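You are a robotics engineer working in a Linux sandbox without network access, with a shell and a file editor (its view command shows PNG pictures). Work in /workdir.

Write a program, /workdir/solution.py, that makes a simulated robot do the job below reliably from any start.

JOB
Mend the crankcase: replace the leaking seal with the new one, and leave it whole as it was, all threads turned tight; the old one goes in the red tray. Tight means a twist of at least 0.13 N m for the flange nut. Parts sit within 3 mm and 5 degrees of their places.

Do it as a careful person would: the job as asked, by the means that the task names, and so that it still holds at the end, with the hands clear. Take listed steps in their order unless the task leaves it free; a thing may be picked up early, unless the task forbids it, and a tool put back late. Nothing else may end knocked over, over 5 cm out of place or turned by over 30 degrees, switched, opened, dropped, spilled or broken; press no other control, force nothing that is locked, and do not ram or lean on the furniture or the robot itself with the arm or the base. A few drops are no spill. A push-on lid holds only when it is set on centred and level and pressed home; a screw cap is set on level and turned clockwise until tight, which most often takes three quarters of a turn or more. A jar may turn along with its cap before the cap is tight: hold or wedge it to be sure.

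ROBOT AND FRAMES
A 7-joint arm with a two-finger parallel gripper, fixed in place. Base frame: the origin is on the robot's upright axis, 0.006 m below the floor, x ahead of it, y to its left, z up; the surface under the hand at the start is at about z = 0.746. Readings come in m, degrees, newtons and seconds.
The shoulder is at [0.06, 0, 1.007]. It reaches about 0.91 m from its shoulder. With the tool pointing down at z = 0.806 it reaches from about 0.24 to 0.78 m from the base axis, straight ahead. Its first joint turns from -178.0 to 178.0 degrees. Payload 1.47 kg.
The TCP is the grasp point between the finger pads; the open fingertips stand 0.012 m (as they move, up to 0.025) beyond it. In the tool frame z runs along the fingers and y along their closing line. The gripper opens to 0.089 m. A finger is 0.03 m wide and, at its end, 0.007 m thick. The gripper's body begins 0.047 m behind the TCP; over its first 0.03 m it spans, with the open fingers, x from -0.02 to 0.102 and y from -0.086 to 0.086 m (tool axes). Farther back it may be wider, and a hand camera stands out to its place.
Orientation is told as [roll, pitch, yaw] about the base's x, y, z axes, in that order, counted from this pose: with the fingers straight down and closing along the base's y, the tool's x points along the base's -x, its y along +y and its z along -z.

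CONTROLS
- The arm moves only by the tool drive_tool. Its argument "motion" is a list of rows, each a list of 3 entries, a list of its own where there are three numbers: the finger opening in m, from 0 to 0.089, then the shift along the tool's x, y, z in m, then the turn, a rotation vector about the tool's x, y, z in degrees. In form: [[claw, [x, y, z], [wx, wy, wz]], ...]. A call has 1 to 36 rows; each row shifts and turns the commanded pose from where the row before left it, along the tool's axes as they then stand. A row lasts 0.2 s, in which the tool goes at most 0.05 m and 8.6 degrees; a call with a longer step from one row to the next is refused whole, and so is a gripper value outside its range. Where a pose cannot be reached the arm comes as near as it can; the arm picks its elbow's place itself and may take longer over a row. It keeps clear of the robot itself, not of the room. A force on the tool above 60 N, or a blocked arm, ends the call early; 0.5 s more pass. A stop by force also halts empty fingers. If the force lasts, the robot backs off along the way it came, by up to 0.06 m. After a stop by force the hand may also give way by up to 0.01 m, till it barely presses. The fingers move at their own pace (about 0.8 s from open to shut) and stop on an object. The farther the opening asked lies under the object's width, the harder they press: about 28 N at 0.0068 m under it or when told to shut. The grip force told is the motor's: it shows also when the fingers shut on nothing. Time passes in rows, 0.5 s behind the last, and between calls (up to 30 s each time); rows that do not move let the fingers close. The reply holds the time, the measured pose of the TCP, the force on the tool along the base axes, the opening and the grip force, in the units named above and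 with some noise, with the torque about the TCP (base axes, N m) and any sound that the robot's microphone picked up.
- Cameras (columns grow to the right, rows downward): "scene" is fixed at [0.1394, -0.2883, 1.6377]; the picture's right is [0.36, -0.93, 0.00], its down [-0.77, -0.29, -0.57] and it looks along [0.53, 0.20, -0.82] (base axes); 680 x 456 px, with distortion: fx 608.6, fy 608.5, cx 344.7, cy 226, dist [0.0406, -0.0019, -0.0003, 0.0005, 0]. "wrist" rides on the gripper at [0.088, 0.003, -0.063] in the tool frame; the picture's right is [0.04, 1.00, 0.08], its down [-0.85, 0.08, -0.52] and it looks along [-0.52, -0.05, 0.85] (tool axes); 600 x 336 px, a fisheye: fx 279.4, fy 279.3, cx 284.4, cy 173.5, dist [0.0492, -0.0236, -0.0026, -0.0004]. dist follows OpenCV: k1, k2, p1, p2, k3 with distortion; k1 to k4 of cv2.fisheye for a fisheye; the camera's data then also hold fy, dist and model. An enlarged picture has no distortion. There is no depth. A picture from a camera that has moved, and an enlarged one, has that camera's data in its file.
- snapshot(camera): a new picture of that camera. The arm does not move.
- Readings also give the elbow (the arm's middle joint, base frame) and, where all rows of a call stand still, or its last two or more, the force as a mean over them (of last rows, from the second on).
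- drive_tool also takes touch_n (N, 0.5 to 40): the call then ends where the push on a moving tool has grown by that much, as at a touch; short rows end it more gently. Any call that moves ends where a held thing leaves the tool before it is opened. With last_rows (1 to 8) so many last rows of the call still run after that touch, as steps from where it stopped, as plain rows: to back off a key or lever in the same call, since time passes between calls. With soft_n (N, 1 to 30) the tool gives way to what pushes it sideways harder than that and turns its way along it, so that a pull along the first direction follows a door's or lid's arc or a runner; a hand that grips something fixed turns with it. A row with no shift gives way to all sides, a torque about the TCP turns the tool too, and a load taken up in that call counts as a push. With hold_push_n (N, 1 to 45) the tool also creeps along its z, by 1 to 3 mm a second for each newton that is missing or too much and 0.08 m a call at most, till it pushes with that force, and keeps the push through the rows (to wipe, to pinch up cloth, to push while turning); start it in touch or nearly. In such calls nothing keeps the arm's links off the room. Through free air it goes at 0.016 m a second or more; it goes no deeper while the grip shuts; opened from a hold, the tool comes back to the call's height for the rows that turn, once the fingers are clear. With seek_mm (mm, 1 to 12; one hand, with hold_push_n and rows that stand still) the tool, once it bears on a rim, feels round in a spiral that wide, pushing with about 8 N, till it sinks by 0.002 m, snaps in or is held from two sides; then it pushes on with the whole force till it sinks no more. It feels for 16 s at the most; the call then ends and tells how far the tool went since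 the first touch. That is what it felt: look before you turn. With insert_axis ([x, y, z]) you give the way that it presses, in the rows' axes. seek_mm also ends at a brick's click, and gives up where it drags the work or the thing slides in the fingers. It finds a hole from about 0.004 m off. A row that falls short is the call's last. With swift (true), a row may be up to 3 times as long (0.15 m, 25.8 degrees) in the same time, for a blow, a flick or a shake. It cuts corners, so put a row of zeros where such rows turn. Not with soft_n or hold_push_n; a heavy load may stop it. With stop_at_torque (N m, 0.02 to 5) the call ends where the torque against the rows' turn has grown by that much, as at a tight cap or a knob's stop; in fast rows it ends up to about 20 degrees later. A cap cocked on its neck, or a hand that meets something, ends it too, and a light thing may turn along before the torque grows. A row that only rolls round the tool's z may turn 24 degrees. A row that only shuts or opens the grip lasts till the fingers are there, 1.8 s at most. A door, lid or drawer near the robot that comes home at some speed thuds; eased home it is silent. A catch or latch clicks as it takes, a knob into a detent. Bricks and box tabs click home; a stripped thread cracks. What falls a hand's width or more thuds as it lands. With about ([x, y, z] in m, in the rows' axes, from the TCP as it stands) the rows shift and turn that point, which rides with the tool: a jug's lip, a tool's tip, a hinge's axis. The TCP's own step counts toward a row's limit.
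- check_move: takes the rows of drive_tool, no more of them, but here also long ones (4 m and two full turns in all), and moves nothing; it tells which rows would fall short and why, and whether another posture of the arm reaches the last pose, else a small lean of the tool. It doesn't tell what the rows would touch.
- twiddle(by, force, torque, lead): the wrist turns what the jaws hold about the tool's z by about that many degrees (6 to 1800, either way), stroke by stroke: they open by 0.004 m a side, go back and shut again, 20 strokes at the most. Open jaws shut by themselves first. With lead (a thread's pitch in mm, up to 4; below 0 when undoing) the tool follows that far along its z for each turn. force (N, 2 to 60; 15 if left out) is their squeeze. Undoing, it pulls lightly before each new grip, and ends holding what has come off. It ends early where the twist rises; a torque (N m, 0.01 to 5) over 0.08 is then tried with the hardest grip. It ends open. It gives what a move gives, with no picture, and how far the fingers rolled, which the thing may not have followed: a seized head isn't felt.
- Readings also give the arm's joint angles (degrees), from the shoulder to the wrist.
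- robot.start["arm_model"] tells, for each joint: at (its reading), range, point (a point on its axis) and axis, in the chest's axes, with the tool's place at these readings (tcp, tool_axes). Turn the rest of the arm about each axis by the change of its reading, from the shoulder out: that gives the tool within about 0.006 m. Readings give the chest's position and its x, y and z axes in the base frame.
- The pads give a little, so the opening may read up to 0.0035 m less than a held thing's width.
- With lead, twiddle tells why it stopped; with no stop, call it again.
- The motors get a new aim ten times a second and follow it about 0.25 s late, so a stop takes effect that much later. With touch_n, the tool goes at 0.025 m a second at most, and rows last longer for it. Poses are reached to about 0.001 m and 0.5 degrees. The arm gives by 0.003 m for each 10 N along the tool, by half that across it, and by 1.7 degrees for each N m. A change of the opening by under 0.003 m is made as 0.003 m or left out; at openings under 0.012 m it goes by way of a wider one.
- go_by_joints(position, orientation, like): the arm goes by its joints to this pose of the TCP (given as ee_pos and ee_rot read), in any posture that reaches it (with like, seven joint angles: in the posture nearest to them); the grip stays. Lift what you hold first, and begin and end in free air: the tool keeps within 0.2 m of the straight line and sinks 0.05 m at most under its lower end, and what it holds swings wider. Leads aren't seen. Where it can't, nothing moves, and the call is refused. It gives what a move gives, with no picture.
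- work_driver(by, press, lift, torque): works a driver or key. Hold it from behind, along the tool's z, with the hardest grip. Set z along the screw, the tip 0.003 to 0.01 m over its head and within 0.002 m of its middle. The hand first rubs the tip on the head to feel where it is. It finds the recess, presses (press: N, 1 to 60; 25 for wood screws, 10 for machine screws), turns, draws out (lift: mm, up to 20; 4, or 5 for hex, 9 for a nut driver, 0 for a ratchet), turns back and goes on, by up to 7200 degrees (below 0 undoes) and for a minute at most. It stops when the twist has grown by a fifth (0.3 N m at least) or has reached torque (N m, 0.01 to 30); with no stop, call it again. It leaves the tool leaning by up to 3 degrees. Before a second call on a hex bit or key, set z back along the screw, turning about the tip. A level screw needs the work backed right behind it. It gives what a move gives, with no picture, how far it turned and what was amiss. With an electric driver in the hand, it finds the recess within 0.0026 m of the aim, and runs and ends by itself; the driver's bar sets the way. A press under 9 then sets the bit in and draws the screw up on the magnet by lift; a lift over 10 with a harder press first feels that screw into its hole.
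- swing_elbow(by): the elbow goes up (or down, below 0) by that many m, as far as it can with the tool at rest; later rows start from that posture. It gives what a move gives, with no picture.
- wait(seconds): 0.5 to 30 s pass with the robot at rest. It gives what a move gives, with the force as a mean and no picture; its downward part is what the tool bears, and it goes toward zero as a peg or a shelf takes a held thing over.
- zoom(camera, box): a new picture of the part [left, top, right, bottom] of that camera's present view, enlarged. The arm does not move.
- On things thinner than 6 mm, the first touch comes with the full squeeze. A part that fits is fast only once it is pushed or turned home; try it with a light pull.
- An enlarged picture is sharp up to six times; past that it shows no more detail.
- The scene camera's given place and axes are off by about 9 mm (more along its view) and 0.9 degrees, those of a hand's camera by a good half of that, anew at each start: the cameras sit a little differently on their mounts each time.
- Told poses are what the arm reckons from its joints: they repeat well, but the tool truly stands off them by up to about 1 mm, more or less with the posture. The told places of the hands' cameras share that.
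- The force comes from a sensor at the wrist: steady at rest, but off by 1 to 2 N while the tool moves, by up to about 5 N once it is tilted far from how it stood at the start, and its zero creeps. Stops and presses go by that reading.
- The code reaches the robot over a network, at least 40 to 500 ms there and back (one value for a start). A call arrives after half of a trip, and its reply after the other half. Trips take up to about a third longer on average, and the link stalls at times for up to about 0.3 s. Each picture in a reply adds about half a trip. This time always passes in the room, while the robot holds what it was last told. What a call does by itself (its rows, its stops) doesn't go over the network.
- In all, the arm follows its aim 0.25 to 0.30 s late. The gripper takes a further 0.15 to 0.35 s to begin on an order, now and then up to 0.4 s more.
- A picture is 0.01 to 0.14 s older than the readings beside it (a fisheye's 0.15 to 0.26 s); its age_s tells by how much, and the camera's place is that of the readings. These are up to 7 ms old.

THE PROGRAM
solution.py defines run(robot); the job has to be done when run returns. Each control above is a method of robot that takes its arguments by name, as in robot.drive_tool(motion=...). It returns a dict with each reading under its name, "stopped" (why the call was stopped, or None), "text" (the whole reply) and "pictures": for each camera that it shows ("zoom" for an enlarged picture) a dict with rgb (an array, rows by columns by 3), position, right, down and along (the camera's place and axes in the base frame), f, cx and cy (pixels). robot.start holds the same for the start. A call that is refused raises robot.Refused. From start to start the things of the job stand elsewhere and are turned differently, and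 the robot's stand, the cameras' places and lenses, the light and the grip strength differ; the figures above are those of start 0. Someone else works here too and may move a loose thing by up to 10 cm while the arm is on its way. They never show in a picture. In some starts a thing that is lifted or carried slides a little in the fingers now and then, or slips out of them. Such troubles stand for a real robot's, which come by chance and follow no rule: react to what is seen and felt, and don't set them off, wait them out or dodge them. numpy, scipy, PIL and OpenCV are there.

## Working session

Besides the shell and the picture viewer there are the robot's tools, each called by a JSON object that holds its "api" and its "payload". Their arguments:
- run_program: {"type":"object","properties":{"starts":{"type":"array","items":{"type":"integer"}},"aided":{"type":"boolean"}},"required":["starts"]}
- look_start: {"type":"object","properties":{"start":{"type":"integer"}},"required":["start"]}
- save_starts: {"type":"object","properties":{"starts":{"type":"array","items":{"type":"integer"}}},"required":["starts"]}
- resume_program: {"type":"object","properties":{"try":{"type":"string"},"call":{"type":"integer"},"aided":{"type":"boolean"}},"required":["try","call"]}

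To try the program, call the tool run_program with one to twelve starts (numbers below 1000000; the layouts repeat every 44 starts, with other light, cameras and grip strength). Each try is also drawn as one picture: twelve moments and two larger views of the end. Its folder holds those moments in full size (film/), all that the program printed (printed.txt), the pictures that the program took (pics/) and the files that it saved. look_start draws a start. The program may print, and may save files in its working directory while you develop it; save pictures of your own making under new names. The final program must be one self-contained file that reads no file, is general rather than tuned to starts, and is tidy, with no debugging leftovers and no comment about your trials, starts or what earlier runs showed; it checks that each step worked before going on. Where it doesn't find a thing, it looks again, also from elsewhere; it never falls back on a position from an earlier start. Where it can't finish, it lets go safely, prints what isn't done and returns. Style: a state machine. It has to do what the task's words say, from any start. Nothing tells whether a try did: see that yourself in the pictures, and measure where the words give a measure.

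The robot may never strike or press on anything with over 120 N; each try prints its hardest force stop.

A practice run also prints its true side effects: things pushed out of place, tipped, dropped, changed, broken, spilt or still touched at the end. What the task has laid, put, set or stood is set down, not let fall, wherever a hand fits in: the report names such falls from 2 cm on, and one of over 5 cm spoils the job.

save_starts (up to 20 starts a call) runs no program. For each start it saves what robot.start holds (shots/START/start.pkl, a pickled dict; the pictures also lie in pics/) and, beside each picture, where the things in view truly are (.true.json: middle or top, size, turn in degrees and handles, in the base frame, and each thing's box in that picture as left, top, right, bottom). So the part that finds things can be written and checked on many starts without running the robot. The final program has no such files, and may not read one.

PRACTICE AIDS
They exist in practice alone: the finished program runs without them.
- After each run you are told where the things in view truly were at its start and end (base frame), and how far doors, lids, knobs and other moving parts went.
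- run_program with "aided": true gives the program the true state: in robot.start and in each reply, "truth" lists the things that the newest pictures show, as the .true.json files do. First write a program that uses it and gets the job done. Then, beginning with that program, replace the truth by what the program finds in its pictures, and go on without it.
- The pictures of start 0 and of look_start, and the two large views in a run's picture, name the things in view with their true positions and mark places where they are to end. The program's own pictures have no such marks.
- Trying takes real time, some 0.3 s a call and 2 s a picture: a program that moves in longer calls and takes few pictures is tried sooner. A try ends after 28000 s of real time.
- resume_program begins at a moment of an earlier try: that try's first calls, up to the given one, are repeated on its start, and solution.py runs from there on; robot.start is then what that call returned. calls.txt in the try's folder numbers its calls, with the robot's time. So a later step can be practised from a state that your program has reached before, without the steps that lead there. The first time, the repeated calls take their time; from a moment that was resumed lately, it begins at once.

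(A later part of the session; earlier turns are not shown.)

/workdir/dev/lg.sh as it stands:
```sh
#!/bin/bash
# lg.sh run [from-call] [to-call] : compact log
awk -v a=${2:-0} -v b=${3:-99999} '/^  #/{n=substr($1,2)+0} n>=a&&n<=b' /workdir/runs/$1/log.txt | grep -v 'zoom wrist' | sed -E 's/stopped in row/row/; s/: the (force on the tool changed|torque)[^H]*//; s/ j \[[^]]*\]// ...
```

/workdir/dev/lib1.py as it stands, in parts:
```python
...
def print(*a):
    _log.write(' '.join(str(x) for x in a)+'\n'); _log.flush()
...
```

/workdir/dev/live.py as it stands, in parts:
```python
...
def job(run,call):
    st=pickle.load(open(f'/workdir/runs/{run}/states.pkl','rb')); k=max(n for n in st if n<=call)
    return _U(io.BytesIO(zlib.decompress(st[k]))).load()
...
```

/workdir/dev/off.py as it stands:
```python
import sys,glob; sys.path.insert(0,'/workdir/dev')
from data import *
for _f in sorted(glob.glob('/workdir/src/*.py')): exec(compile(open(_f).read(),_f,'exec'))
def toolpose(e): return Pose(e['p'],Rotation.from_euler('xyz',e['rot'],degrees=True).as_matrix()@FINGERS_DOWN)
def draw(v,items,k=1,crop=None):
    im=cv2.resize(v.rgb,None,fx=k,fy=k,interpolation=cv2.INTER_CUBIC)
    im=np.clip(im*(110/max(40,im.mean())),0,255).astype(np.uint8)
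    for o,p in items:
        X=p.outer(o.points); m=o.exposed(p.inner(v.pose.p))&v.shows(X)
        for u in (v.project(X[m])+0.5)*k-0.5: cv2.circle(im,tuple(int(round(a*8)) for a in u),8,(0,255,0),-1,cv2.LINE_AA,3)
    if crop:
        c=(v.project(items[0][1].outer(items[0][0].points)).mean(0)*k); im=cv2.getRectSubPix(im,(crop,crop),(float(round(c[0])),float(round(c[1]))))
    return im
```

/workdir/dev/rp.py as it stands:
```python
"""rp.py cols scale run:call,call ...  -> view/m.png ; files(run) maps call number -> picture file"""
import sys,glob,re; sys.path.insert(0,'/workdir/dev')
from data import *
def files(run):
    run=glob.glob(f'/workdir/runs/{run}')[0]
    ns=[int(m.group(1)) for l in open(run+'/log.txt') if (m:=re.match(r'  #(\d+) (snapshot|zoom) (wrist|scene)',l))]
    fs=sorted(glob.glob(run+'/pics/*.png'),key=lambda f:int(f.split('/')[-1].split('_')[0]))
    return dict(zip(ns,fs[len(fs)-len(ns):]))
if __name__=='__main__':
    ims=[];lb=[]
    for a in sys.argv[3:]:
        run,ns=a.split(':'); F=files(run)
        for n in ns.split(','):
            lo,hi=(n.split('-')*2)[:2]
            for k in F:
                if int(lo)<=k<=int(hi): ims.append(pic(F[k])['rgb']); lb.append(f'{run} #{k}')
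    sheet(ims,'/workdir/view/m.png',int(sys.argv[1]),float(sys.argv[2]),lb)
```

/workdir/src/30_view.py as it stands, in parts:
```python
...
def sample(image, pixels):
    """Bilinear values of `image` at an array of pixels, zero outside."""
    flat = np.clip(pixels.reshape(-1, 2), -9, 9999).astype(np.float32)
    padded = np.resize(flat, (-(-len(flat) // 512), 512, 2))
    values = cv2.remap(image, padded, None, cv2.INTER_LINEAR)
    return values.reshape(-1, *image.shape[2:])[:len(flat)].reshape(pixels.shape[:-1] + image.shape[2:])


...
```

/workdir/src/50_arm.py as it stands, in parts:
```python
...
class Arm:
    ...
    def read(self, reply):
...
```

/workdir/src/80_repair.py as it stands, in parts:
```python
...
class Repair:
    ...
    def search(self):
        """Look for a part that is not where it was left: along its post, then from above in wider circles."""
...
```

{"api": "run_program", "payload": {"starts": [44,46,47,48,50,51,52,53,55,20,56,57], "aided": true}}

```text
start 44: the program ran to its end; ended at 1622 s after 518 calls; force stops 0; side effects: none; picture: runs/023_start44/film.png
truly, at the start (base frame, m): splash shield middle [0.62, -0.192, 0.824], turned -102.0 degrees; three-legged pump middle [0.641, -0.196, 0.87], turned -102.0 degrees; steel spacer middle [0.706, -0.21, 0.833], turned -102.0 degrees; steel spacer middle [0.593, -0.108, 0.833], turned -102.0 degrees; steel spacer middle [0.561, -0.257, 0.833], turned -102.0 degrees; new seal middle [0.4, -0.059, 0.752], turned 88.0 degrees; flange nut middle [0.706, -0.21, 0.842], turned -102.0 degrees; flange nut middle [0.592, -0.108, 0.842], turned -102.0 degrees; flange nut middle [0.561, -0.257, 0.842], turned -102.0 degrees; red tray top [0.74, 0.039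, 0.75], turned -105.0 degrees
truly, at the end (base frame, m): splash shield middle [0.62, -0.192, 0.825], turned -102.0 degrees; three-legged pump middle [0.641, -0.197, 0.87], turned -103.0 degrees; steel spacer middle [0.706, -0.209, 0.833], turned -28.0 degrees; steel spacer middle [0.592, -0.109, 0.833], turned 60.0 degrees; steel spacer middle [0.561, -0.257, 0.833], turned 137.0 degrees; flange nut middle [0.706, -0.21, 0.842], turned 104.0 degrees; flange nut middle [0.592, -0.108, 0.842], turned -133.0 degrees; flange nut middle [0.561, -0.257, 0.842], turned -73.0 degrees; leaking seal middle [0.741, 0.04, 0.756], turned -120.0 degrees; red tray top [0.74, 0.039, 0.75], turned -105.0 degrees; peg board middle [0.592, 0.075, 0.753], turned -89.0 degrees
trouble 410 FIT the part slipped out of the fingers
Done: the new seal is in, the crankcase is whole and tight, the old seal is in the tray.

start 46: the program ran to its end; ended at 895 s after 259 calls; force stops 0; side effects: none; picture: runs/023_start46/film.png
truly, at the start (base frame, m): splash shield middle [0.218, -0.579, 0.822], turned -143.0 degrees; three-legged pump middle [0.231, -0.596, 0.867], turned -143.0 degrees; steel spacer middle [0.271, -0.649, 0.83], turned -143.0 degrees; steel spacer middle [0.252, -0.498, 0.83], turned -143.0 degrees; steel spacer middle [0.131, -0.59, 0.83], turned -143.0 degrees; new seal middle [0.155, -0.714, 0.749], turned -106.0 degrees; flange nut middle [0.271, -0.649, 0.839], turned -143.0 degrees; flange nut middle [0.252, -0.498, 0.839], turned -143.0 degrees; flange nut middle [0.131, -0.59, 0.839], turned -143.0 degrees; red tray top [0.444, -0.485, 0.747], turned -141.0 degrees; peg board middle [0.35, -0.35, 0.75], turned -102.0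 degrees
truly, at the end (base frame, m): splash shield middle [0.012, -0.445, 0.755], turned -150.0 degrees; three-legged pump middle [-0.059, -0.636, 0.794], turned -134.0 degrees; steel spacer middle [0.141, -0.375, 0.747], turned -150.0 degrees; steel spacer middle [0.084, -0.407, 0.747], turned -150.0 degrees; steel spacer middle [0.207, -0.333, 0.747], turned -133.0 degrees; new seal middle [0.155, -0.714, 0.749], turned -106.0 degrees; flange nut middle [0.16, -0.434, 0.748], turned -37.0 degrees; flange nut middle [0.207, -0.396, 0.748], turned -56.0 degrees; flange nut middle [0.108, -0.468, 0.748], turned -48.0 degrees; leaking seal middle [0.445, -0.484, 0.754], turned -165.0 degrees; red tray top [0.445, -0.485, 0.747], turned -141.0 degrees; engine flywheel middle [0.199, -0.999, 0.763], turned -88.0 degrees; red tray middle [0.445, -0.485, 0.754], turned -141.0 degrees; leaflet middle [0.573, -0.666, 0.873], turned -152.0 degrees; peg board middle [0.35, -0.35, 0.75], turned -102.0 degrees
trouble 250 LOCATE the arm did not get there (out of reach)
trouble 253 LOCATE the arm did not get there (out of reach)
trouble 256 LOCATE the arm did not get there (out of reach)

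start 47: the program ran to its end; ended at 1197 s after 380 calls; force stops 0; side effects: sc shield on the floor; picture: runs/023_start47/film.png
truly, at the start (base frame, m): splash shield middle [0.588, -0.08, 0.817], turned -86.0 degrees; three-legged pump middle [0.61, -0.078, 0.863], turned -86.0 degrees; steel spacer middle [0.676, -0.073, 0.825], turned -86.0 degrees; steel spacer middle [0.539, -0.007, 0.825], turned -86.0 degrees; steel spacer middle [0.55, -0.159, 0.825], turned -86.0 degrees; new seal middle [0.48, -0.171, 0.745], turned -72.0 degrees; flange nut middle [0.676, -0.073, 0.834], turned -86.0 degrees; flange nut middle [0.539, -0.007, 0.834], turned -86.0 degrees; flange nut middle [0.55, -0.159, 0.834], turned -86.0 degrees; red tray top [0.648, 0.13, 0.742], turned -92.0 degrees; peg board middle [0.475, 0.211, 0.745], turned -26.0 degrees
truly, at the end (base frame, m): splash shield middle [0.185, 0.324, 0.01], turned 151.0 degrees; three-legged pump middle [0.582, -0.336, 0.79], turned -75.0 degrees; steel spacer middle [0.426, 0.062, 0.742], turned -90.0 degrees; steel spacer middle [0.402, -0.184, 0.742], turned -90.0 degrees; steel spacer middle [0.339, -0.193, 0.742], turned -74.0 degrees; new seal middle [0.588, -0.08, 0.819], turned 101.0 degrees; flange nut middle [0.435, -0.062, 0.744], turned -74.0 degrees; flange nut middle [0.433, 0.0, 0.744], turned -9.0 degrees; flange nut middle [0.417, -0.121, 0.744], turned -1.0 degrees; leaking seal middle [0.647, 0.133, 0.749], turned -120.0 degrees; red tray top [0.649, 0.131, 0.742], turned -92.0 degrees; engine flywheel middle [0.938, -0.32, 0.76], turned -95.0 degrees; red tray middle [0.649, 0.131, 0.749], turned -92.0 degrees
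trouble 157 PARK the part slipped out of the fingers
trouble 282 FIT the part slipped out of the fingers
trouble 314 SEARCH the splash shield was not found

start 48: the program ran to its end; ended at 1877 s after 791 calls; force stops 1, the hardest at 60 N; side effects: sc nut0 is still touched; picture: runs/023_start48/film.png
truly, at the start (base frame, m): splash shield middle [0.56, -0.141, 0.816], turned -97.0 degrees; three-legged pump middle [0.582, -0.144, 0.862], turned -97.0 degrees; steel spacer middle [0.649, -0.152, 0.824], turned -97.0 degrees; steel spacer middle [0.524, -0.058, 0.824], turned -97.0 degrees; steel spacer middle [0.505, -0.213, 0.824], turned -97.0 degrees; new seal middle [0.671, -0.281, 0.742], turned 103.0 degrees; flange nut middle [0.649, -0.152, 0.833], turned -97.0 degrees; flange nut middle [0.524, -0.058, 0.833], turned -97.0 degrees; flange nut middle [0.505, -0.213, 0.833], turned -97.0 degrees; red tray top [0.67, 0.107, 0.739], turned -97.0 degrees
truly, at the end (base frame, m): splash shield middle [0.56, -0.141, 0.816], turned -112.0 degrees; three-legged pump middle [0.582, -0.144, 0.862], turned -97.0 degrees; steel spacer middle [0.65, -0.152, 0.824], turned -81.0 degrees; steel spacer middle [0.525, -0.059, 0.824], turned 4.0 degrees; steel spacer middle [0.506, -0.214, 0.824], turned -171.0 degrees; flange nut middle [0.649, -0.152, 0.846], turned -128.0 degrees; flange nut middle [0.524, -0.058, 0.833], turned -150.0 degrees; flange nut middle [0.505, -0.213, 0.833], turned 39.0 degrees; leaking seal middle [0.67, 0.107, 0.746], turned -121.0 degrees; red tray top [0.67, 0.107, 0.739], turned -97.0 degrees; red tray middle [0.67, 0.107, 0.747], turned -97.0 degrees; peg board middle [0.507, 0.144, 0.742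], turned -92.0 degrees; engine flywheel middle [0.835, -0.438, 0.758], turned -122.0 degrees; leaflet middle [0.9, 0.112, 0.871], turned -94.0 degrees
trouble 377 FIT the nut does not go on
trouble 420 FIT the nut does not go on
trouble 663 FIT the nut does not go on

start 50: the program ran to its end; ended at 1992 s after 783 calls; force stops 0; side effects: none; picture: runs/023_start50/film.png
truly, at the start (base frame, m): splash shield middle [0.621, -0.136, 0.807], turned -85.0 degrees; three-legged pump middle [0.642, -0.134, 0.851], turned -85.0 degrees; steel spacer middle [0.706, -0.128, 0.815], turned -85.0 degrees; steel spacer middle [0.572, -0.066, 0.815], turned -85.0 degrees; steel spacer middle [0.585, -0.213, 0.815], turned -85.0 degrees; new seal middle [0.513, -0.273, 0.737], turned 126.0 degrees; flange nut middle [0.706, -0.128, 0.823], turned -85.0 degrees; flange nut middle [0.572, -0.066, 0.823], turned -85.0 degrees; flange nut middle [0.585, -0.213, 0.823], turned -85.0 degrees; red tray top [0.671, 0.065, 0.734], turned -87.0 degrees; peg board middle [0.509, 0.09, 0.737], turned -61.0 degrees
truly, at the end (base frame, m): splash shield middle [0.622, -0.136, 0.807], turned -55.0 degrees; three-legged pump middle [0.642, -0.134, 0.851], turned -84.0 degrees; steel spacer middle [0.706, -0.128, 0.815], turned -69.0 degrees; steel spacer middle [0.572, -0.066, 0.815], turned 47.0 degrees; steel spacer middle [0.585, -0.214, 0.815], turned 172.0 degrees; flange nut middle [0.706, -0.128, 0.823], turned 67.0 degrees; flange nut middle [0.572, -0.066, 0.823], turned 15.0 degrees; flange nut middle [0.585, -0.213, 0.823], turned 178.0 degrees; leaking seal middle [0.671, 0.065, 0.741], turned -99.0 degrees; red tray top [0.671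, 0.065, 0.734], turned -87.0 degrees; peg board middle [0.509, 0.09, 0.737], turned -61.0 degrees; red tray middle [0.671, 0.065, 0.741], turned -87.0 degrees
trouble 368 FIT the nut does not go on
trouble 540 FIT the nut does not go on
trouble 583 FIT the nut does not go on
Done: the new seal is in, the crankcase is whole and tight, the old seal is in the tray.

start 51: the program ran to its end; ended at 1420 s after 501 calls; force stops 0; side effects: sc nut2 is still touched; picture: runs/023_start51/film.png
truly, at the start (base frame, m): splash shield middle [0.458, -0.435, 0.823], turned -125.0 degrees; three-legged pump middle [0.477, -0.448, 0.869], turned -125.0 degrees; steel spacer middle [0.531, -0.486, 0.831], turned -125.0 degrees; steel spacer middle [0.466, -0.346, 0.831], turned -125.0 degrees; steel spacer middle [0.377, -0.472, 0.831], turned -125.0 degrees; new seal middle [0.291, -0.581, 0.75], turned 91.0 degrees; flange nut middle [0.531, -0.486, 0.84], turned -125.0 degrees; flange nut middle [0.466, -0.346, 0.84], turned -125.0 degrees; flange nut middle [0.377, -0.472, 0.84], turned -125.0 degrees; red tray top [0.678, -0.26, 0.747], turned -127.0 degrees
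truly, at the end (base frame, m): splash shield middle [0.459, -0.435, 0.823], turned -110.0 degrees; three-legged pump middle [0.477, -0.448, 0.869], turned -125.0 degrees; steel spacer middle [0.532, -0.487, 0.831], turned -109.0 degrees; steel spacer middle [0.466, -0.345, 0.831], turned -35.0 degrees; steel spacer middle [0.378, -0.473, 0.831], turned 146.0 degrees; flange nut middle [0.343, -0.322, 0.748], turned -130.0 degrees; flange nut middle [0.298, -0.365, 0.748], turned -173.0 degrees; flange nut middle [0.377, -0.471, 0.854], turned -41.0 degrees; leaking seal middle [0.68, -0.259, 0.754], turned -135.0 degrees; red tray top [0.678, -0.26, 0.747], turned -127.0 degrees; peg board middle [0.531, -0.184, 0.75], turned -144.0 degrees; red tray middle [0.678, -0.26, 0.755], turned -127.0 degrees
trouble 372 FIT the nut does not go on
trouble 414 FIT the nut does not go on
trouble 456 FIT the nut does not go on

start 52: the program ran to its end; ended at 1816 s after 520 calls; force stops 0; side effects: none; picture: runs/023_start52/film.png
truly, at the start (base frame, m): splash shield middle [0.576, 0.07, 0.83], turned -79.0 degrees; three-legged pump middle [0.598, 0.074, 0.877], turned -79.0 degrees; steel spacer middle [0.666, 0.088, 0.838], turned -79.0 degrees; steel spacer middle [0.515, 0.139, 0.838], turned -79.0 degrees; steel spacer middle [0.546, -0.017, 0.838], turned -79.0 degrees; new seal middle [0.744, 0.136, 0.754], turned -92.0 degrees; flange nut middle [0.666, 0.088, 0.848], turned -79.0 degrees; flange nut middle [0.515, 0.139, 0.848], turned -79.0 degrees; flange nut middle [0.546, -0.017, 0.848], turned -79.0 degrees; red tray top [0.604, 0.303, 0.752], turned -78.0 degrees
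truly, at the end (base frame, m): splash shield middle [0.576, 0.071, 0.83], turned -109.0 degrees; three-legged pump middle [0.598, 0.074, 0.877], turned -79.0 degrees; steel spacer middle [0.666, 0.087, 0.838], turned -79.0 degrees; steel spacer middle [0.515, 0.14, 0.838], turned 11.0 degrees; steel spacer middle [0.546, -0.018, 0.838], turned 147.0 degrees; flange nut middle [0.666, 0.088, 0.848], turned -27.0 degrees; flange nut middle [0.515, 0.139, 0.848], turned -103.0 degrees; flange nut middle [0.546, -0.017, 0.848], turned -104.0 degrees; leaking seal middle [0.604, 0.306, 0.759], turned -90.0 degrees; red tray top [0.604, 0.303, 0.752], turned -78.0 degrees; peg board middle [0.424, 0.307, 0.755], turned -50.0 degrees; red tray middle [0.604, 0.303, 0.759], turned -78.0 degrees
Done: the new seal is in, the crankcase is whole and tight, the old seal is in the tray.

start 53: the program ran to its end; ended at 1672 s after 538 calls; force stops 0; side effects: none; picture: runs/023_start53/film.png
truly, at the start (base frame, m): splash shield middle [0.579, -0.063, 0.813], turned -88.0 degrees; three-legged pump middle [0.601, -0.063, 0.858], turned -88.0 degrees; steel spacer middle [0.666, -0.061, 0.821], turned -88.0 degrees; steel spacer middle [0.533, 0.011, 0.821], turned -88.0 degrees; steel spacer middle [0.538, -0.14, 0.821], turned -88.0 degrees; new seal middle [0.708, -0.193, 0.741], turned 139.0 degrees; flange nut middle [0.666, -0.061, 0.83], turned -88.0 degrees; flange nut middle [0.533, 0.011, 0.83], turned -88.0 degrees; flange nut middle [0.538, -0.14, 0.83], turned -88.0 degrees; red tray top [0.636, 0.219, 0.739], turned -90.0 degrees; peg board middle [0.492, 0.161, 0.742], turned -78.0 degrees
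truly, at the end (base frame, m): splash shield middle [0.58, -0.063, 0.813], turned -88.0 degrees; three-legged pump middle [0.601, -0.063, 0.858], turned -89.0 degrees; steel spacer middle [0.666, -0.06, 0.821], turned -73.0 degrees; steel spacer middle [0.534, 0.011, 0.821], turned 16.0 degrees; steel spacer middle [0.538, -0.14, 0.821], turned -162.0 degrees; flange nut middle [0.666, -0.061, 0.83], turned -92.0 degrees; flange nut middle [0.533, 0.011, 0.83], turned 152.0 degrees; flange nut middle [0.538, -0.14, 0.83], turned 150.0 degrees; leaking seal middle [0.636, 0.22, 0.745], turned -120.0 degrees; red tray top [0.637, 0.219, 0.739], turned -90.0 degrees; peg board middle [0.492, 0.161, 0.742], turned -78.0 degrees
trouble 210 GRIP the fingers did not shut on the leaking seal
trouble 234 PRESS the new seal does not go home
Done: the new seal is in, the crankcase is whole and tight, the old seal is in the tray.

start 55: the program ran to its end; ended at 947 s after 332 calls; force stops 0; side effects: none; picture: runs/023_start55/film.png
truly, at the start (base frame, m): splash shield middle [0.587, 0.102, 0.826], turned -76.0 degrees; three-legged pump middle [0.608, 0.108, 0.871], turned -76.0 degrees; steel spacer middle [0.671, 0.124, 0.834], turned -76.0 degrees; steel spacer middle [0.526, 0.165, 0.834], turned -76.0 degrees; steel spacer middle [0.563, 0.019, 0.834], turned -76.0 degrees; new seal middle [0.68, -0.041, 0.755], turned -173.0 degrees; flange nut middle [0.671, 0.124, 0.843], turned -76.0 degrees; flange nut middle [0.526, 0.165, 0.843], turned -76.0 degrees; flange nut middle [0.563, 0.019, 0.843], turned -76.0 degrees; red tray top [0.803, 0.137, 0.752], turned -5.0 degrees; peg board middle [0.445, 0.294, 0.755], turned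 -69.0 degrees
truly, at the end (base frame, m): splash shield middle [0.342, 0.224, 0.76], turned -75.0 degrees; three-legged pump middle [0.553, -0.172, 0.799], turned -75.0 degrees; steel spacer middle [0.381, 0.084, 0.752], turned -75.0 degrees; steel spacer middle [0.394, 0.019, 0.752], turned -79.0 degrees; steel spacer middle [0.365, 0.147, 0.752], turned -69.0 degrees; new seal middle [0.586, 0.102, 0.88], turned -151.0 degrees; flange nut middle [0.441, 0.068, 0.753], turned -127.0 degrees; flange nut middle [0.427, 0.13, 0.753], turned -173.0 degrees; flange nut middle [0.456, 0.01, 0.753], turned -158.0 degrees; leaking seal middle [0.804, 0.136, 0.759], turned -105.0 degrees; red tray top [0.803, 0.137, 0.752], turned -5.0 degrees; peg board middle [0.445, 0.294, 0.755], turned -69.0 degrees
trouble 219 FIT the part slipped out of the fingers
trouble 329 LOCATE the new seal does not stay where it is put
Stopped: the new seal does not stay where it is put. Not done: fit the new seal, fit the splash shield, fit the pump, fit the spacer, fit the spacer, fit the spacer, fit the nut, fit the nut, fit the nut.

start 20: the program ran to its end; ended at 813 s after 243 calls; force stops 0; side effects: sc seal is still touched; picture: runs/023_start20/film.png
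truly, at the start (base frame, m): splash shield middle [0.612, -0.21, 0.82], turned -97.0 degrees; three-legged pump middle [0.634, -0.213, 0.868], turned -97.0 degrees; steel spacer middle [0.703, -0.222, 0.829], turned -97.0 degrees; steel spacer middle [0.576, -0.126, 0.829], turned -97.0 degrees; steel spacer middle [0.556, -0.284, 0.829], turned -97.0 degrees; new seal middle [0.646, -0.444, 0.745], turned 124.0 degrees; flange nut middle [0.703, -0.222, 0.838], turned -97.0 degrees; flange nut middle [0.576, -0.126, 0.838], turned -97.0 degrees; flange nut middle [0.556, -0.284, 0.838], turned -97.0 degrees; red tray top [0.721, 0.022, 0.742], turned -103.0 degrees; peg board middle [0.566, 0.023, 0.745], turned -105.0 degrees
truly, at the end (base frame, m): splash shield middle [0.341, -0.245, 0.75], turned -113.0 degrees; three-legged pump middle [0.431, -0.455, 0.792], turned -90.0 degrees; steel spacer middle [0.42, -0.213, 0.742], turned -105.0 degrees; steel spacer middle [0.373, -0.167, 0.742], turned -105.0 degrees; steel spacer middle [0.42, -0.046, 0.742], turned -90.0 degrees; new seal middle [0.611, -0.211, 0.881], turned 148.0 degrees; flange nut middle [0.443, -0.153, 0.743], turned -81.0 degrees; flange nut middle [0.465, -0.094, 0.743], turned -66.0 degrees; flange nut middle [0.398, -0.108, 0.743], turned -58.0 degrees; leaking seal middle [0.721, 0.023, 0.749], turned -120.0 degrees; red tray top [0.721, 0.022, 0.742], turned -103.0 degrees; peg board middle [0.566, 0.023, 0.745], turned -105.0 degrees; red tray middle [0.721, 0.022, 0.749], turned -103.0 degrees; engine flywheel middle [0.868, -0.508, 0.758], turned -135.0 degrees
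trouble 210 GRIP the fingers did not shut on the new seal
greement
    grain = sample(view.grain(blur), pixels)
  File "solution.py", line 173, in sample
    values = cv2.remap(image, padded, None, cv2.INTER_LINEAR)
cv2.error: OpenCV(4.12.0) /io/opencv/modules/imgproc/src/imgwarp.cpp:1703: error: (-215:Assertion failed) !_map1.empty() in function 'remap'

start 56: the program ran to its end; ended at 1899 s after 649 calls; force stops 0; side effects: none; picture: runs/023_start56/film.png
truly, at the start (base frame, m): splash shield middle [0.542, -0.175, 0.809], turned -96.0 degrees; three-legged pump middle [0.564, -0.177, 0.854], turned -96.0 degrees; steel spacer middle [0.629, -0.184, 0.817], turned -96.0 degrees; steel spacer middle [0.507, -0.096, 0.817], turned -96.0 degrees; steel spacer middle [0.491, -0.245, 0.817], turned -96.0 degrees; new seal middle [0.651, -0.344, 0.738], turned -98.0 degrees; flange nut middle [0.629, -0.184, 0.826], turned -96.0 degrees; flange nut middle [0.507, -0.096, 0.826], turned -96.0 degrees; flange nut middle [0.491, -0.245, 0.826], turned -96.0 degrees; red tray top [0.646, 0.02, 0.735], turned -100.0 degrees; peg board middle [0.486, 0.043, 0.739], turned -103.0 degrees
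truly, at the end (base frame, m): splash shield middle [0.542, -0.175, 0.809], turned -111.0 degrees; three-legged pump middle [0.564, -0.177, 0.854], turned -96.0 degrees; steel spacer middle [0.629, -0.185, 0.817], turned -80.0 degrees; steel spacer middle [0.507, -0.095, 0.817], turned 47.0 degrees; steel spacer middle [0.492, -0.246, 0.817], turned 130.0 degrees; flange nut middle [0.629, -0.184, 0.826], turned -108.0 degrees; flange nut middle [0.507, -0.096, 0.826], turned -106.0 degrees; flange nut middle [0.491, -0.245, 0.826], turned 7.0 degrees; leaking seal middle [0.647, 0.02, 0.742], turned -105.0 degrees; red tray top [0.647, 0.02, 0.735], turned -100.0 degrees; peg board middle [0.486, 0.043, 0.739], turned -103.0 degrees; red tray middle [0.647, 0.02, 0.742], turned -100.0 degrees
trouble 369 FIT the nut does not go on
trouble 562 FIT the nut does not go on
Done: the new seal is in, the crankcase is whole and tight, the old seal is in the tray.

start 57: the program ran to its end; ended at 1707 s after 566 calls; force stops 0; side effects: sc nut1 is still touched; picture: runs/023_start57/film.png
truly, at the start (base frame, m): splash shield middle [0.462, -0.389, 0.823], turned -122.0 degrees; three-legged pump middle [0.481, -0.401, 0.871], turned -122.0 degrees; steel spacer middle [0.54, -0.437, 0.832], turned -122.0 degrees; steel spacer middle [0.464, -0.297, 0.832], turned -122.0 degrees; steel spacer middle [0.381, -0.432, 0.832], turned -122.0 degrees; new seal middle [0.404, -0.633, 0.748], turned 100.0 degrees; flange nut middle [0.54, -0.437, 0.841], turned -122.0 degrees; flange nut middle [0.464, -0.297, 0.841], turned -122.0 degrees; flange nut middle [0.381, -0.432, 0.841], turned -122.0 degrees; red tray top [0.634, -0.234, 0.745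], turned -111.0 degrees; peg board middle [0.53, -0.148, 0.749], turned -108.0 degrees
truly, at the end (base frame, m): splash shield middle [0.462, -0.39, 0.823], turned -122.0 degrees; three-legged pump middle [0.481, -0.401, 0.871], turned -122.0 degrees; steel spacer middle [0.54, -0.438, 0.832], turned -122.0 degrees; steel spacer middle [0.465, -0.297, 0.832], turned -18.0 degrees; steel spacer middle [0.38, -0.433, 0.832], turned 147.0 degrees; flange nut middle [0.342, -0.287, 0.747], turned -41.0 degrees; flange nut middle [0.465, -0.297, 0.854], turned -152.0 degrees; flange nut middle [0.381, -0.432, 0.841], turned 91.0 degrees; leaking seal middle [0.633, -0.234, 0.752], turned -125.0 degrees; red tray top [0.634, -0.234, 0.745], turned -111.0 degrees; peg board middle [0.53, -0.148, 0.749], turned -108.0 degrees; red tray middle [0.634, -0.234, 0.753], turned -111.0 degrees; leaflet middle [0.877, -0.304, 0.877], turned -125.0 degrees
trouble 367 FIT the nut does not go on
trouble 429 FIT the nut does not go on
trouble 474 FIT the nut does not go on
```

```bash
cd /workdir
python3 dev/sum.py 023 7; grep MEM runs/023*/log.txt | cut -d: -f2 | tr '\n' ' '
```

```text
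023_start20 calls 243 states 72 end [FIT new seal FIT] T [] p low 
      #210 [GRIP new seal FIT] the fingers did not shut on the new seal
      #238 slid FIT new seal FIT [-0.87, -0.07, -3.67] [0.1, 12.0, 0.0]
      TRACEBACK
023_start44 calls 518 states 141 end [WITHDRAW nut FIT] T [0.21, 0.22, 0.22] p low m:spacer=0.01@307 h:spacer=0.63@319
      #167 slid PARK pump PARK [-1.02, 0.03, 2.43] [-0.2, -1.2, -0.3]
      #219 slid FIT new seal FIT [0.12, -0.01, -0.92] [-0.1, -1.7, 0.0]
      #255 slid FIT pump FIT [-0.25, 0.78, 3.7] [-1.1, -0.3, -0.0]
      #269 slid FIT pump FIT [-0.2, 0.62, 4.48] [-0.9, -0.1, -0.3]
      #307 SEARCH spacer FIT
      #410 [FIT nut FIT] the part slipped out of the fingers
023_start46 calls 259 states 69 end [RECOVER new seal FIT] T [] p low 
      #250 [LOCATE new seal FIT] the arm did not get there (out of reach)
      #253 [LOCATE new seal FIT] the arm did not get there (out of reach)
      #256 [LOCATE new seal FIT] the arm did not get there (out of reach)
      #259 [LOCATE new seal FIT] the arm did not get there (out of reach)
023_start47 calls 380 states 84 end [RECOVER splash shield FIT] T [] ps low m:spacer=0.64@196 m:shield=0.16@286
      #157 [PARK nut PARK] the part slipped out of the fingers
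      #282 [FIT splash shield FIT] the part slipped out of the fingers
      #283 heard thud, thud
      #286 SEARCH splash shield FIT
      #314 [SEARCH splash shield FIT] the splash shield was not found
      #319 SEARCH splash shield FIT
      #347 [SEARCH splash shield FIT] the splash shield was not found
023_start48 calls 791 states 150 end [RECOVER nut FIT] T [0.24, 0.2] ps low m:spacer=0.65@182 h:spacer=0.56@317
      #377 [FIT nut FIT] the nut does not go on
      #413 slid FIT nut FIT [-0.02, 0.04, 3.2] [-0.7, 1.1, 0.0]
      #420 slid FIT nut FIT [-0.01, 0.08, 1.35] [0.0, 1.1, 1.3]
      #420 [FIT nut FIT] the nut does not go on
      #541 slid FIT nut FIT [-0.01, -0.07, 1.63] [-0.3, 0.6, 4.2]
      #651 slid FIT nut FIT [0.0, 0.06, 1.16] [-0.1, -0.1, 2.8]
      #656 slid FIT nut FIT [-0.02, -0.17, 1.27] [2.0, 1.2, 0.3]
023_start50 calls 783 states 147 end [WITHDRAW nut FIT] T [0.19, 0.16, 0.21] ps low m:spacer=0.66@152 m:shield=0.66@208 m:nut=0.07@488
      #294 slid FIT spacer FIT [-0.06, -0.02, 1.91] [0.5, 2.2, 0.0]
      #368 slid FIT nut FIT [0.0, 0.06, 1.1] [0.5, -0.2, -0.9]
      #368 [FIT nut FIT] the nut does not go on
      #402 slid FIT nut FIT [0.01, 0.08, 1.07] [-0.5, -1.0, 5.6]
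      #488 SEARCH nut FIT
      #540 slid FIT nut FIT [-0.01, 0.17, 1.53] [0.0, 0.4, 3.1]
      #540 [FIT nut FIT] the nut does not go on
023_start51 calls 501 states 122 end [RECOVER nut FIT] T [] ps low m:nut=0.66@45 m:spacer=0.64@180 h:spacer=0.59@328
      #372 slid FIT nut FIT [-0.0, -0.08, 2.13] [0.1, 0.1, -3.1]
      #372 [FIT nut FIT] the nut does not go on
      #414 [FIT nut FIT] the nut does not go on
      #456 [FIT nut FIT] the nut does not go on
      #501 slid FIT nut FIT [0.08, -0.01, 1.15] [0.1, -5.6, 2.8]
      #501 [FIT nut FIT] the nut does not go on
023_start52 calls 520 states 130 end [WITHDRAW nut FIT] T [0.22, 0.19, 0.21] p low m:pump=0.06@258
      #258 SEARCH pump FIT
      #470 slid FIT nut FIT [-0.0, 0.19, 3.35] [-0.3, 0.0, 2.8]
023_start53 calls 538 states 134 end [WITHDRAW nut FIT] T [0.22, 0.18, 0.2] ps low m:spacer=0.63@151 m:seal=0.66@195 h:spacer=0.59@316
      #168 slid PARK pump PARK [0.01, 0.24, 5.28] [-0.5, 0.1, -0.2]
      #210 [GRIP leaking seal DISCARD] the fingers did not shut on the leaking seal
      #234 [PRESS new seal FIT] the new seal does not go home
      #269 slid FIT pump FIT [-0.16, 0.52, 5.12] [-0.8, -0.2, -0.0]
023_start55 calls 332 states 125 end [WITHDRAW new seal FIT] T [] p low m:seal=-0.02@223
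      #206 SEARCH new seal FIT
      #219 [FIT new seal FIT] the part slipped out of the fingers
      #223 SEARCH new seal FIT
      #227 SEARCH new seal FIT
      #231 SEARCH new seal FIT
      #235 SEARCH new seal FIT
      #239 SEARCH new seal FIT
023_start56 calls 649 states 136 end [WITHDRAW nut FIT] T [0.2, 0.2, 0.2] ps low m:spacer=0.65@152 m:shield=0.67@195 h:spacer=0.62@309
      #357 slid FIT nut FIT [0.01, 0.49, -3.53] [-0.4, -1.0, 2.3]
      #369 [FIT nut FIT] the nut does not go on
      #562 slid FIT nut FIT [0.01, 0.08, 1.48] [0.5, -0.5, -0.3]
      #562 [FIT nut FIT] the nut does not go on
023_start57 calls 566 states 136 end [RECOVER nut FIT] T [0.39] ps low h:spacer=0.62@305
      #355 slid FIT nut FIT [-0.01, -0.07, -0.89] [-0.1, 0.4, 0.6]
      #367 slid FIT nut FIT [0.04, 0.15, 2.82] [-0.3, -2.5, -2.5]
      #367 [FIT nut FIT] the nut does not go on
      #400 slid FIT nut FIT [-0.0, -0.07, -1.11] [-0.3, 0.1, 2.3]
      #407 slid FIT nut FIT [0.01, -0.09, -2.21] [-0.5, -0.5, 0.1]
      #412 slid FIT nut FIT [0.01, -0.02, -0.99] [-0.4, -0.6, 0.5]
      #429 [FIT nut FIT] the nut does not go on
MEM 212 MEM 209 MEM 209 MEM 208 MEM 212 MEM 211 MEM 210 MEM 211 MEM 209 MEM 211 MEM 209 MEM 211 
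```

```bash
cd /workdir && dev/lg.sh 023_start51 328 345; echo; dev/lg.sh 023_start47 155 160;  dev/lg.sh 023_start47 280 286; echo; dev/lg.sh 023_start44 409 420 | grep -v STATE; echo; dev/lg.sh 023_start55 217 229 | grep -v STATE
```

```text
 held spacer score [0.59] d ([-0.11,0.04,-0.08],[0.1,3.8,0.0]) [531.1,-486.6,848.6] true [532.0,-486.0] foot 0.849 tilt 0 yaw -110.0
 #329 t1132 3 [531.9,-486.8,874.4] [-0.1,0.1,144.6] F [0.2,0.2,1.6] T 0.01 w 18.8 21.6
 #330 t1134 3 [530.2,-487.0,874.1] [0.0,0.0,144.6] F [0.1,0.0,1.7] T 0.0 w 18.8 22.2
 #331 t1135 3 [531.6,-487.0,873.9] [0.0,0.0,144.6] F [0.0,0.1,1.8] T 0.01 w 18.8 22.3
 #332 t1138 11 {'touch': 6} [531.0,-487.4,852.6] [0.0,0.1,144.6] F [0.0,0.0,2.1] T 0.0 w 18.8 22.1 STOP row 11
 #333 t1140 1 [531.0,-487.4,852.6] [0.0,0.1,144.6] F [0.0,0.1,1.6] T 0.01 w 30.8 0.0
 #334 t1142 4 [530.6,-487.0,880.3] [0.0,0.1,144.6] F [-0.1,0.1,2.0] T 0.0 w 30.8 0.0
STATE LOCATE spacer FIT call 334 t 1141.5
 #335 t1143 3 [531.0,-487.1,881.3] [0.0,0.1,144.6] F [-0.1,0.1,1.6] T 0.0 w 30.8 0.1
 match spacer score [0.83] guess [531.0,-487.2,827.5] -> ([531.7,-487.8,827.5],-35.1,0) true [532.0,-487.0] foot 0.827 tilt 0 yaw -109.0
STATE NEXT_STEP spacer FIT call 336 t 1143.0
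STATE LOCATE nut FIT call 336 t 1143.0
 #337 t1150 26 [284.7,-301.3,802.5] [-0.1,0.0,127.9] F [-0.1,-0.2,1.6] T -0.01 w 22.0 0.0
 match nut score [0.93] guess [285.1,-300.7,742.8] -> ([285.1,-300.4,742.8],-112.3,0) true [285.0,-300.0] foot 0.743 tilt 0 yaw -142.0
STATE GRIP nut FIT call 338 t 1149.7
 #339 t1152 3 [285.3,-300.3,802.8] [-0.1,0.0,127.9] F [-0.1,-0.1,1.6] T 0.0 w 22.0 0.0
 #340 t1155 7 {'touch': 7} [284.7,-300.1,770.4] [-0.1,0.0,127.9] F [-0.1,0.2,1.5] T 0.02 w 22.0 0.1
 #341 t1156 1 [285.5,-300.8,770.5] [0.0,0.0,127.9] F [0.1,-0.1,1.9] T 0.0 w 12.4 22.5
 match nut score [0.85] guess [285.1,-300.4,742.8] -> ([285.1,-300.0,742.8],-57.0,0) true [286.0,-300.0] foot 0.743 tilt 0 yaw -142.0
STATE LIFT nut FIT call 342 t 1156.0
 #343 t1158 3 [285.4,-300.5,782.4] [0.0,0.0,127.9] F [0.0,0.0,1.5] T 0.01 w 12.4 23.1
STATE FIT nut FIT call 343 t 1158.2
 #344 t1164 22 [375.8,-475.0,876.4] [-0.1,0.1,59.7] F [-0.2,0.0,1.6] T 0.0 w 12.4 22.7
 held nut score [0.94] d ([-0.0,-0.01,-0.0],[0.2,0.2,-3.9]) [376.6,-474.1,849.2] true [377.0,-474.0] foot 0.849 tilt 0 yaw 150.0

 #155 t685 15 [416.8,-121.4,784.0] [0.3,-0.2,93.4] F [0.0,0.6,0.0] T 0.0 w 14.0 24.9
 held nut score [0.94] d ([0.01,-0.01,-1.16],[0.0,-0.7,11.5]) [416.5,-121.0,757.5] true [416.0,-122.0] foot 0.757 tilt 0 yaw -13.0
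 #157 t687 16 {'touch': 3.5} [417.2,-121.4,773.8] [0.3,-0.2,93.5] F [0.2,0.4,0.2] T 0.0 w 3.8 0.2 STOP row 6: the held thing left the tool; the commanded pose is now the measured one
TROUBLE the part slipped out of the fingers
STATE RECOVER nut PARK call 157 t 687.3
 #158 t689 1 [417.1,-121.4,773.8] [0.3,-0.2,93.5] F [0.2,0.4,0.2] T 0.0 w 21.3 0.1
 #159 t690 3 [416.8,-121.0,798.2] [0.3,-0.2,93.5] F [0.3,0.4,0.0] T 0.0 w 21.3 0.0
STATE LOCATE nut PARK call 159 t 690.1
 #160 t694 15 [417.0,-120.9,798.5] [0.1,-0.1,138.5] F [0.1,0.2,0.1] T 0.0 w 21.3 0.0
 match splash shield score [0.91] guess [370.7,126.1,738.3] -> ([370.9,126.3,738.3],15.0,0) true [370.0,125.0] foot 0.738 tilt 0 yaw -75.0
STATE LIFT splash shield FIT call 280 t 960.6
 #281 t962 3 [370.9,125.8,779.2] [0.1,0.0,-165.0] F [0.0,0.6,-0.1] T 0.0 w 54.9 27.6
STATE FIT splash shield FIT call 281 t 962.3
 #282 t966 23 [556.8,-49.1,915.9] [0.0,-0.1,-174.3] F [0.0,0.8,-0.1] T -0.01 w 45.8 0.1 STOP row 17: the held thing left the tool; the commanded pose is now the measured one
TROUBLE the part slipped out of the fingers
STATE RECOVER splash shield FIT call 282 t 966.4
 #283 t968 1 [556.9,-48.9,916.1] [0.0,0.0,-174.2] F [0.2,0.8,0.3] T 0.0 w 70.0 0.1 HEARD thud,thud
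 #284 t969 3 [556.9,-48.9,916.1] [0.0,0.0,-174.2] F [0.2,0.7,0.3] T 0.0 w 70.0 0.1
STATE LOCATE splash shield FIT call 284 t 969.1
 #285 t976 31 [556.7,-49.2,864.7] [0.0,0.1,-39.6] F [0.2,0.5,0.2] T 0.0 w 70.0 0.1
 match splash shield score [0.16] guess [557.5,-49.1,797.9] -> None true [185.0,324.0] foot -0.002 tilt 0 yaw 151.0
STATE SEARCH splash shield FIT call 286 t 976.3

 #409 t1268 3 [389.6,-149.8,785.2] [-0.1,-0.2,130.2] F [-0.5,0.1,0.6] T 0.01 w 12.3 22.4
 #410 t1269 36 [388.7,-149.6,873.6] [-0.1,-0.1,130.3] F [-1.0,0.5,0.4] T 0.02 w 3.6 0.0 STOP row 4: the held thing left the tool; the commanded pose is now the measured one
TROUBLE the part slipped out of the fingers
 #411 t1271 1 [388.6,-149.3,873.4] [-0.1,-0.2,130.2] F [-0.8,-0.1,0.8] T 0.01 w 21.6 0.2
 #412 t1272 3 [388.7,-149.3,873.4] [-0.1,-0.2,130.2] F [-0.7,0.1,0.7] T 0.01 w 21.6 0.1
 #413 t1274 7 [388.2,-150.2,805.7] [-0.1,-0.2,131.0] F [-0.9,-0.1,0.8] T 0.01 w 21.6 0.1
 match nut score [0.94] guess [388.7,-149.6,745.3] -> ([388.8,-148.3,745.3],-49.6,0) true [390.0,-148.0] foot 0.746 tilt 0 yaw 160.0
 #415 t1277 3 [388.5,-148.6,805.5] [-0.1,-0.2,130.5] F [-0.7,0.1,0.9] T 0.01 w 21.6 0.0
 #416 t1279 7 {'touch': 7} [388.9,-148.1,772.9] [-0.1,0.2,130.4] F [-0.9,0.3,0.4] T 0.01 w 21.6 0.2
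 #417 t1280 1 [389.1,-148.2,773.2] [-0.1,0.3,130.4] F [-1.1,0.2,0.5] T 0.01 w 12.3 17.5
 match nut score [0.9] guess [388.8,-148.3,745.3] -> ([389.4,-148.4,745.3],-48.5,0) true [390.0,-148.0] foot 0.746 tilt 0 yaw 160.0
 #419 t1282 3 [388.9,-148.0,784.9] [-0.1,0.3,130.4] F [-0.7,0.2,1.0] T 0.01 w 12.3 17.2
 #420 t1290 36 [584.6,-109.8,889.8] [0.2,0.1,-49.9] F [-0.6,0.9,1.0] T 0.01 w 12.3 17.4

 held new seal score [0.85] d ([0.01,0.29,-0.43],[-1.6,-0.2,-0.0]) [586.1,102.2,885.8] true [585.0,102.0] foot 0.885 tilt 0 yaw -148.0
 #218 t806 3 [586.6,101.6,914.7] [0.2,-0.1,-166.2] F [0.3,0.1,0.1] T -0.01 w 36.7 2.4
 #219 t810 29 {'touch': 8} [587.0,102.6,880.9] [0.1,0.0,-166.2] F [0.3,0.8,1.1] T -0.01 w 36.7 3.5 STOP row 15: the held thing left the tool; the commanded pose is now the measured one
TROUBLE the part slipped out of the fingers
 #220 t812 1 [587.0,102.6,880.8] [0.1,0.0,-166.2] F [-0.1,0.1,0.6] T -0.02 w 50.7 0.0
 #221 t813 4 [586.9,102.6,915.4] [0.1,0.0,-166.2] F [-0.3,-0.1,0.5] T -0.01 w 50.7 0.2
 #222 t815 3 [587.2,103.4,914.5] [0.1,0.0,-165.7] F [-0.2,0.3,0.6] T -0.02 w 50.7 0.1
 match new seal score [-0.02] guess [587.2,103.4,851.4] -> None true [586.0,102.0] foot 0.869 tilt 9 yaw -151.0
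 #224 t817 5 [586.8,103.1,934.8] [0.1,0.0,-165.7] F [0.4,0.0,0.2] T -0.01 w 50.7 0.0
 on_post new seal [0.77] [0.3,-0.0,50.5] true [586.0,102.0] foot 0.869 tilt 9 yaw -151.0
 #226 t820 5 [586.7,102.4,918.0] [0.1,0.0,-165.7] F [0.0,0.1,0.5] T 0.0 w 50.7 0.0
 match new seal score [0.51] guess [587.0,102.7,871.1] -> None true [586.0,102.0] foot 0.869 tilt 9 yaw -151.0
 #228 t822 5 [586.6,102.0,934.3] [0.1,0.0,-165.7] F [0.2,0.0,0.6] T 0.0 w 50.7 0.1
 on_post new seal [0.76] [0.2,-0.1,50.5] true [586.0,102.0] foot 0.869 tilt 9 yaw -151.0
```

```bash
cd /workdir; dev/lg.sh 023_start51 346 373 | grep -E "touch|held"; echo; dev/lg.sh 023_start50 325 368 | grep -E "touch|held"; python3 - <<'EOF'
import sys,glob; sys.path.insert(0,'/workdir/dev')
from live import *
# first touch of each nut on its stud: height of the nut's underside over its seat, in nominal mm
for run in sorted(os.path.basename(r) for r in glob.glob('/workdir/runs/02[23]_*') if (os:=__import__('os')).path.exists(r+'/states.pkl')):
    L=open(f'/workdir/runs/{run}/log.txt').read().split('\n'); out=[]; st=''; un=[]
    for l in L:
        if l.startswith('STATE'):
            st=l; first=True
            if 'UNSCREW' in l: un.append(0)
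        if 'UNSCREW' in st and 'touch' in l: un[-1]+=1
        if st.startswith('STATE FIT nut') and 'touch' in l and first:
            first=False; c=int(re.search(r'call (\d+)',st).group(1)); j=job(run,c); P=j.part
            z=float(re.search(r"\} \[\S+ \S+ (\S+)\]",l).group(1))
            out.append(round(z-P.hold.p[2]*1e3-P.seat.p[2]*1e3,1))
    if out: print(run,round(P.scale,3),out,'pull tests',un)
EOF
```

```text
 #348 t1169 5 {'touch': 3.5} [375.9,-474.0,871.4] [-0.1,0.0,59.7] F [-0.2,0.4,2.1] T -0.01 w 12.8 22.9 STOP row 4
 #349 t1170 3 {'touch': 3.5} [375.9,-474.0,871.4] [-0.1,0.0,59.7] F [-0.1,0.3,2.1] T -0.01 w 12.8 22.7 STOP row 2
 held nut score [0.95] d ([-0.0,-0.05,0.06],[0.4,0.1,-3.2]) [377.5,-473.9,848.2] true [378.0,-473.0] foot 0.848 tilt 0 yaw 150.0
 #353 t1176 5 {'touch': 3.5} [375.6,-474.3,871.6] [0.0,0.1,59.7] F [0.2,0.1,2.1] T 0.0 w 12.8 22.4 STOP row 4
 #354 t1177 3 {'touch': 3.5} [375.5,-474.3,871.6] [0.0,0.1,59.7] F [0.3,0.1,2.2] T 0.01 w 12.4 22.7 STOP row 3
 held nut score [0.95] d ([-0.0,0.0,-0.44],[0.2,0.1,-4.0]) [375.8,-474.4,848.4] true [377.0,-473.0] foot 0.848 tilt 0 yaw 150.0
 #358 t1183 5 {'touch': 3.5} [375.5,-474.8,872.1] [-0.2,0.1,59.6] F [-1.5,-1.8,1.6] T -0.02 w 12.8 22.9 STOP row 3
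 #359 t1184 3 {'touch': 3.5} [375.6,-474.7,872.1] [-0.1,0.2,59.6] F [-1.7,-1.9,1.8] T -0.02 w 12.8 23.0 STOP row 3
 held nut score [0.95] d ([-0.0,-0.06,-0.03],[0.5,0.1,-2.5]) [378.6,-473.0,848.6] true [379.0,-472.0] foot 0.848 tilt 0 yaw 149.0
 #364 t1191 5 {'touch': 3.5} [375.7,-475.2,872.2] [-0.1,0.1,59.7] F [0.1,0.0,1.7] T 0.02 w 12.8 22.5 STOP row 3
 #365 t1193 3 {'touch': 3.5} [375.9,-475.3,872.1] [0.1,0.0,59.7] F [-1.7,2.5,3.1] T 0.02 w 12.8 22.7 STOP row 2
 held nut score [0.95] d ([-0.0,-0.04,-0.09],[0.4,0.0,-2.5]) [376.9,-475.1,848.6] true [378.0,-473.0] foot 0.848 tilt 0 yaw 149.0
 #369 t1198 5 {'touch': 3.5} [376.6,-472.7,873.1] [0.0,0.0,59.7] F [1.3,1.9,1.2] T 0.01 w 12.8 22.9 STOP row 3
 #370 t1200 4 {'touch': 3.5} [376.6,-472.8,872.0] [-0.1,0.0,59.7] F [0.7,1.1,1.8] T 0.0 w 12.8 22.9 STOP row 3
 held nut score [0.94] d ([-0.0,-0.08,2.13],[0.1,0.1,-3.1]) [376.8,-472.6,846.3] true [376.0,-474.0] foot 0.848 tilt 0 yaw 150.0

 #327 t1015 11 {'touch': 6} [706.5,-128.2,837.0] [0.3,0.3,-174.6] F [0.4,0.0,1.2] T 0.0 w 17.9 18.7 STOP row 11
 #335 t1030 7 {'touch': 7} [402.8,-79.5,758.4] [0.0,0.0,-176.1] F [0.6,-0.2,0.5] T 0.0 w 21.3 0.0
 held nut score [0.93] d ([0.0,0.07,-0.08],[0.5,-0.2,-0.9]) [585.6,-213.7,832.6] true [586.0,-213.0] foot 0.832 tilt 0 yaw 7.0
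 #343 t1044 5 {'touch': 3.5} [585.3,-213.1,854.7] [0.0,0.0,97.3] F [0.3,0.1,0.6] T -0.01 w 12.0 20.4 STOP row 4
 #344 t1045 3 {'touch': 3.5} [585.3,-213.1,854.7] [0.0,0.0,97.3] F [0.5,0.0,0.6] T -0.01 w 12.0 19.3 STOP row 3
 held nut score [0.94] d ([0.0,0.06,0.15],[0.3,-0.0,-0.9]) [585.0,-213.4,830.6] true [585.0,-213.0] foot 0.83 tilt 0 yaw 7.0
 #348 t1049 4 {'touch': 3.5} [585.4,-213.8,854.6] [0.0,0.0,97.4] F [0.9,0.1,1.3] T 0.0 w 12.0 20.2 STOP row 3
 #349 t1050 3 {'touch': 3.5} [585.4,-213.9,854.6] [0.0,-0.1,97.3] F [1.4,0.3,1.2] T 0.01 w 12.0 19.5 STOP row 3
 held nut score [0.94] d ([0.0,0.03,-0.26],[0.3,-0.0,-0.8]) [584.5,-214.5,831.1] true [585.0,-214.0] foot 0.83 tilt 0 yaw 7.0
 #355 t1057 4 {'touch': 3.5} [585.9,-213.3,855.4] [0.3,0.2,97.2] F [-1.0,-1.5,0.9] T 0.0 w 12.0 20.3 STOP row 4
 #356 t1058 3 {'touch': 3.5} [585.8,-213.3,855.4] [0.3,0.2,97.2] F [-0.7,-1.0,1.0] T -0.01 w 12.0 19.9 STOP row 3
 held nut score [0.93] d ([0.02,0.05,0.49],[0.5,-1.6,-0.7]) [586.1,-212.4,831.4] true [586.0,-212.0] foot 0.831 tilt 1 yaw 7.0
 #360 t1063 5 {'touch': 3.5} [585.9,-213.4,855.4] [0.2,0.1,97.2] F [0.0,0.2,1.1] T 0.0 w 12.0 20.1 STOP row 4
 #361 t1064 3 {'touch': 3.5} [585.9,-213.4,855.4] [0.2,0.1,97.2] F [0.0,0.0,0.7] T 0.0 w 12.0 20.6 STOP row 2
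 held nut score [0.93] d ([0.01,0.03,0.44],[0.1,-1.0,-0.6]) [585.9,-213.9,830.9] true [586.0,-213.0] foot 0.83 tilt 1 yaw 7.0
 #365 t1069 5 {'touch': 3.5} [585.4,-212.7,855.4] [0.2,0.1,97.2] F [0.7,-0.7,1.0] T -0.02 w 12.0 20.2 STOP row 4
 #366 t1070 3 {'touch': 3.5} [585.4,-212.7,855.4] [0.2,0.1,97.2] F [0.8,-0.8,1.4] T -0.01 w 12.0 20.2 STOP row 3
 held nut score [0.94] d ([0.0,0.06,1.1],[0.5,-0.2,-0.9]) [584.2,-212.5,830.3] true [584.0,-212.0] foot 0.83 tilt 0 yaw 7.0
022_start49 0.988 [np.float64(7.7), np.float64(7.7), np.float64(7.6)] pull tests [2, 2, 2]
022_start54 0.981 [np.float64(6.6), np.float64(6.9), np.float64(6.7)] pull tests [1, 1, 1]
023_start44 0.999 [np.float64(6.9), np.float64(6.6), np.float64(6.5)] pull tests [1, 1, 1]
023_start48 1.023 [np.float64(8.8), np.float64(8.8), np.float64(8.4), np.float64(8.8), np.float64(9.0), np.float64(9.0), np.float64(9.1), np.float64(8.7)] pull tests [3, 3, 3]
023_start50 0.967 [np.float64(8.3), np.float64(8.3), np.float64(8.3), np.float64(8.1), np.float64(7.8), np.float64(8.2)] pull tests [3, 3, 3]
023_start51 1.013 [np.float64(9.1), np.float64(9.1), np.float64(9.5), np.float64(9.3)] pull tests [3, 3, 3]
023_start52 1.042 [np.float64(8.4), np.float64(8.3), np.float64(8.8)] pull tests [1, 1, 1]
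023_start53 0.987 [np.float64(7.0), np.float64(6.7), np.float64(6.9)] pull tests [1, 1, 1]
023_start56 0.983 [np.float64(8.5), np.float64(8.0), np.float64(8.1), np.float64(8.2), np.float64(8.2)] pull tests [2, 2, 2]
023_start57 1.04 [np.float64(9.1), np.float64(8.0), np.float64(8.7), np.float64(9.0), np.float64(8.7)] pull tests [2, 2, 2]
```

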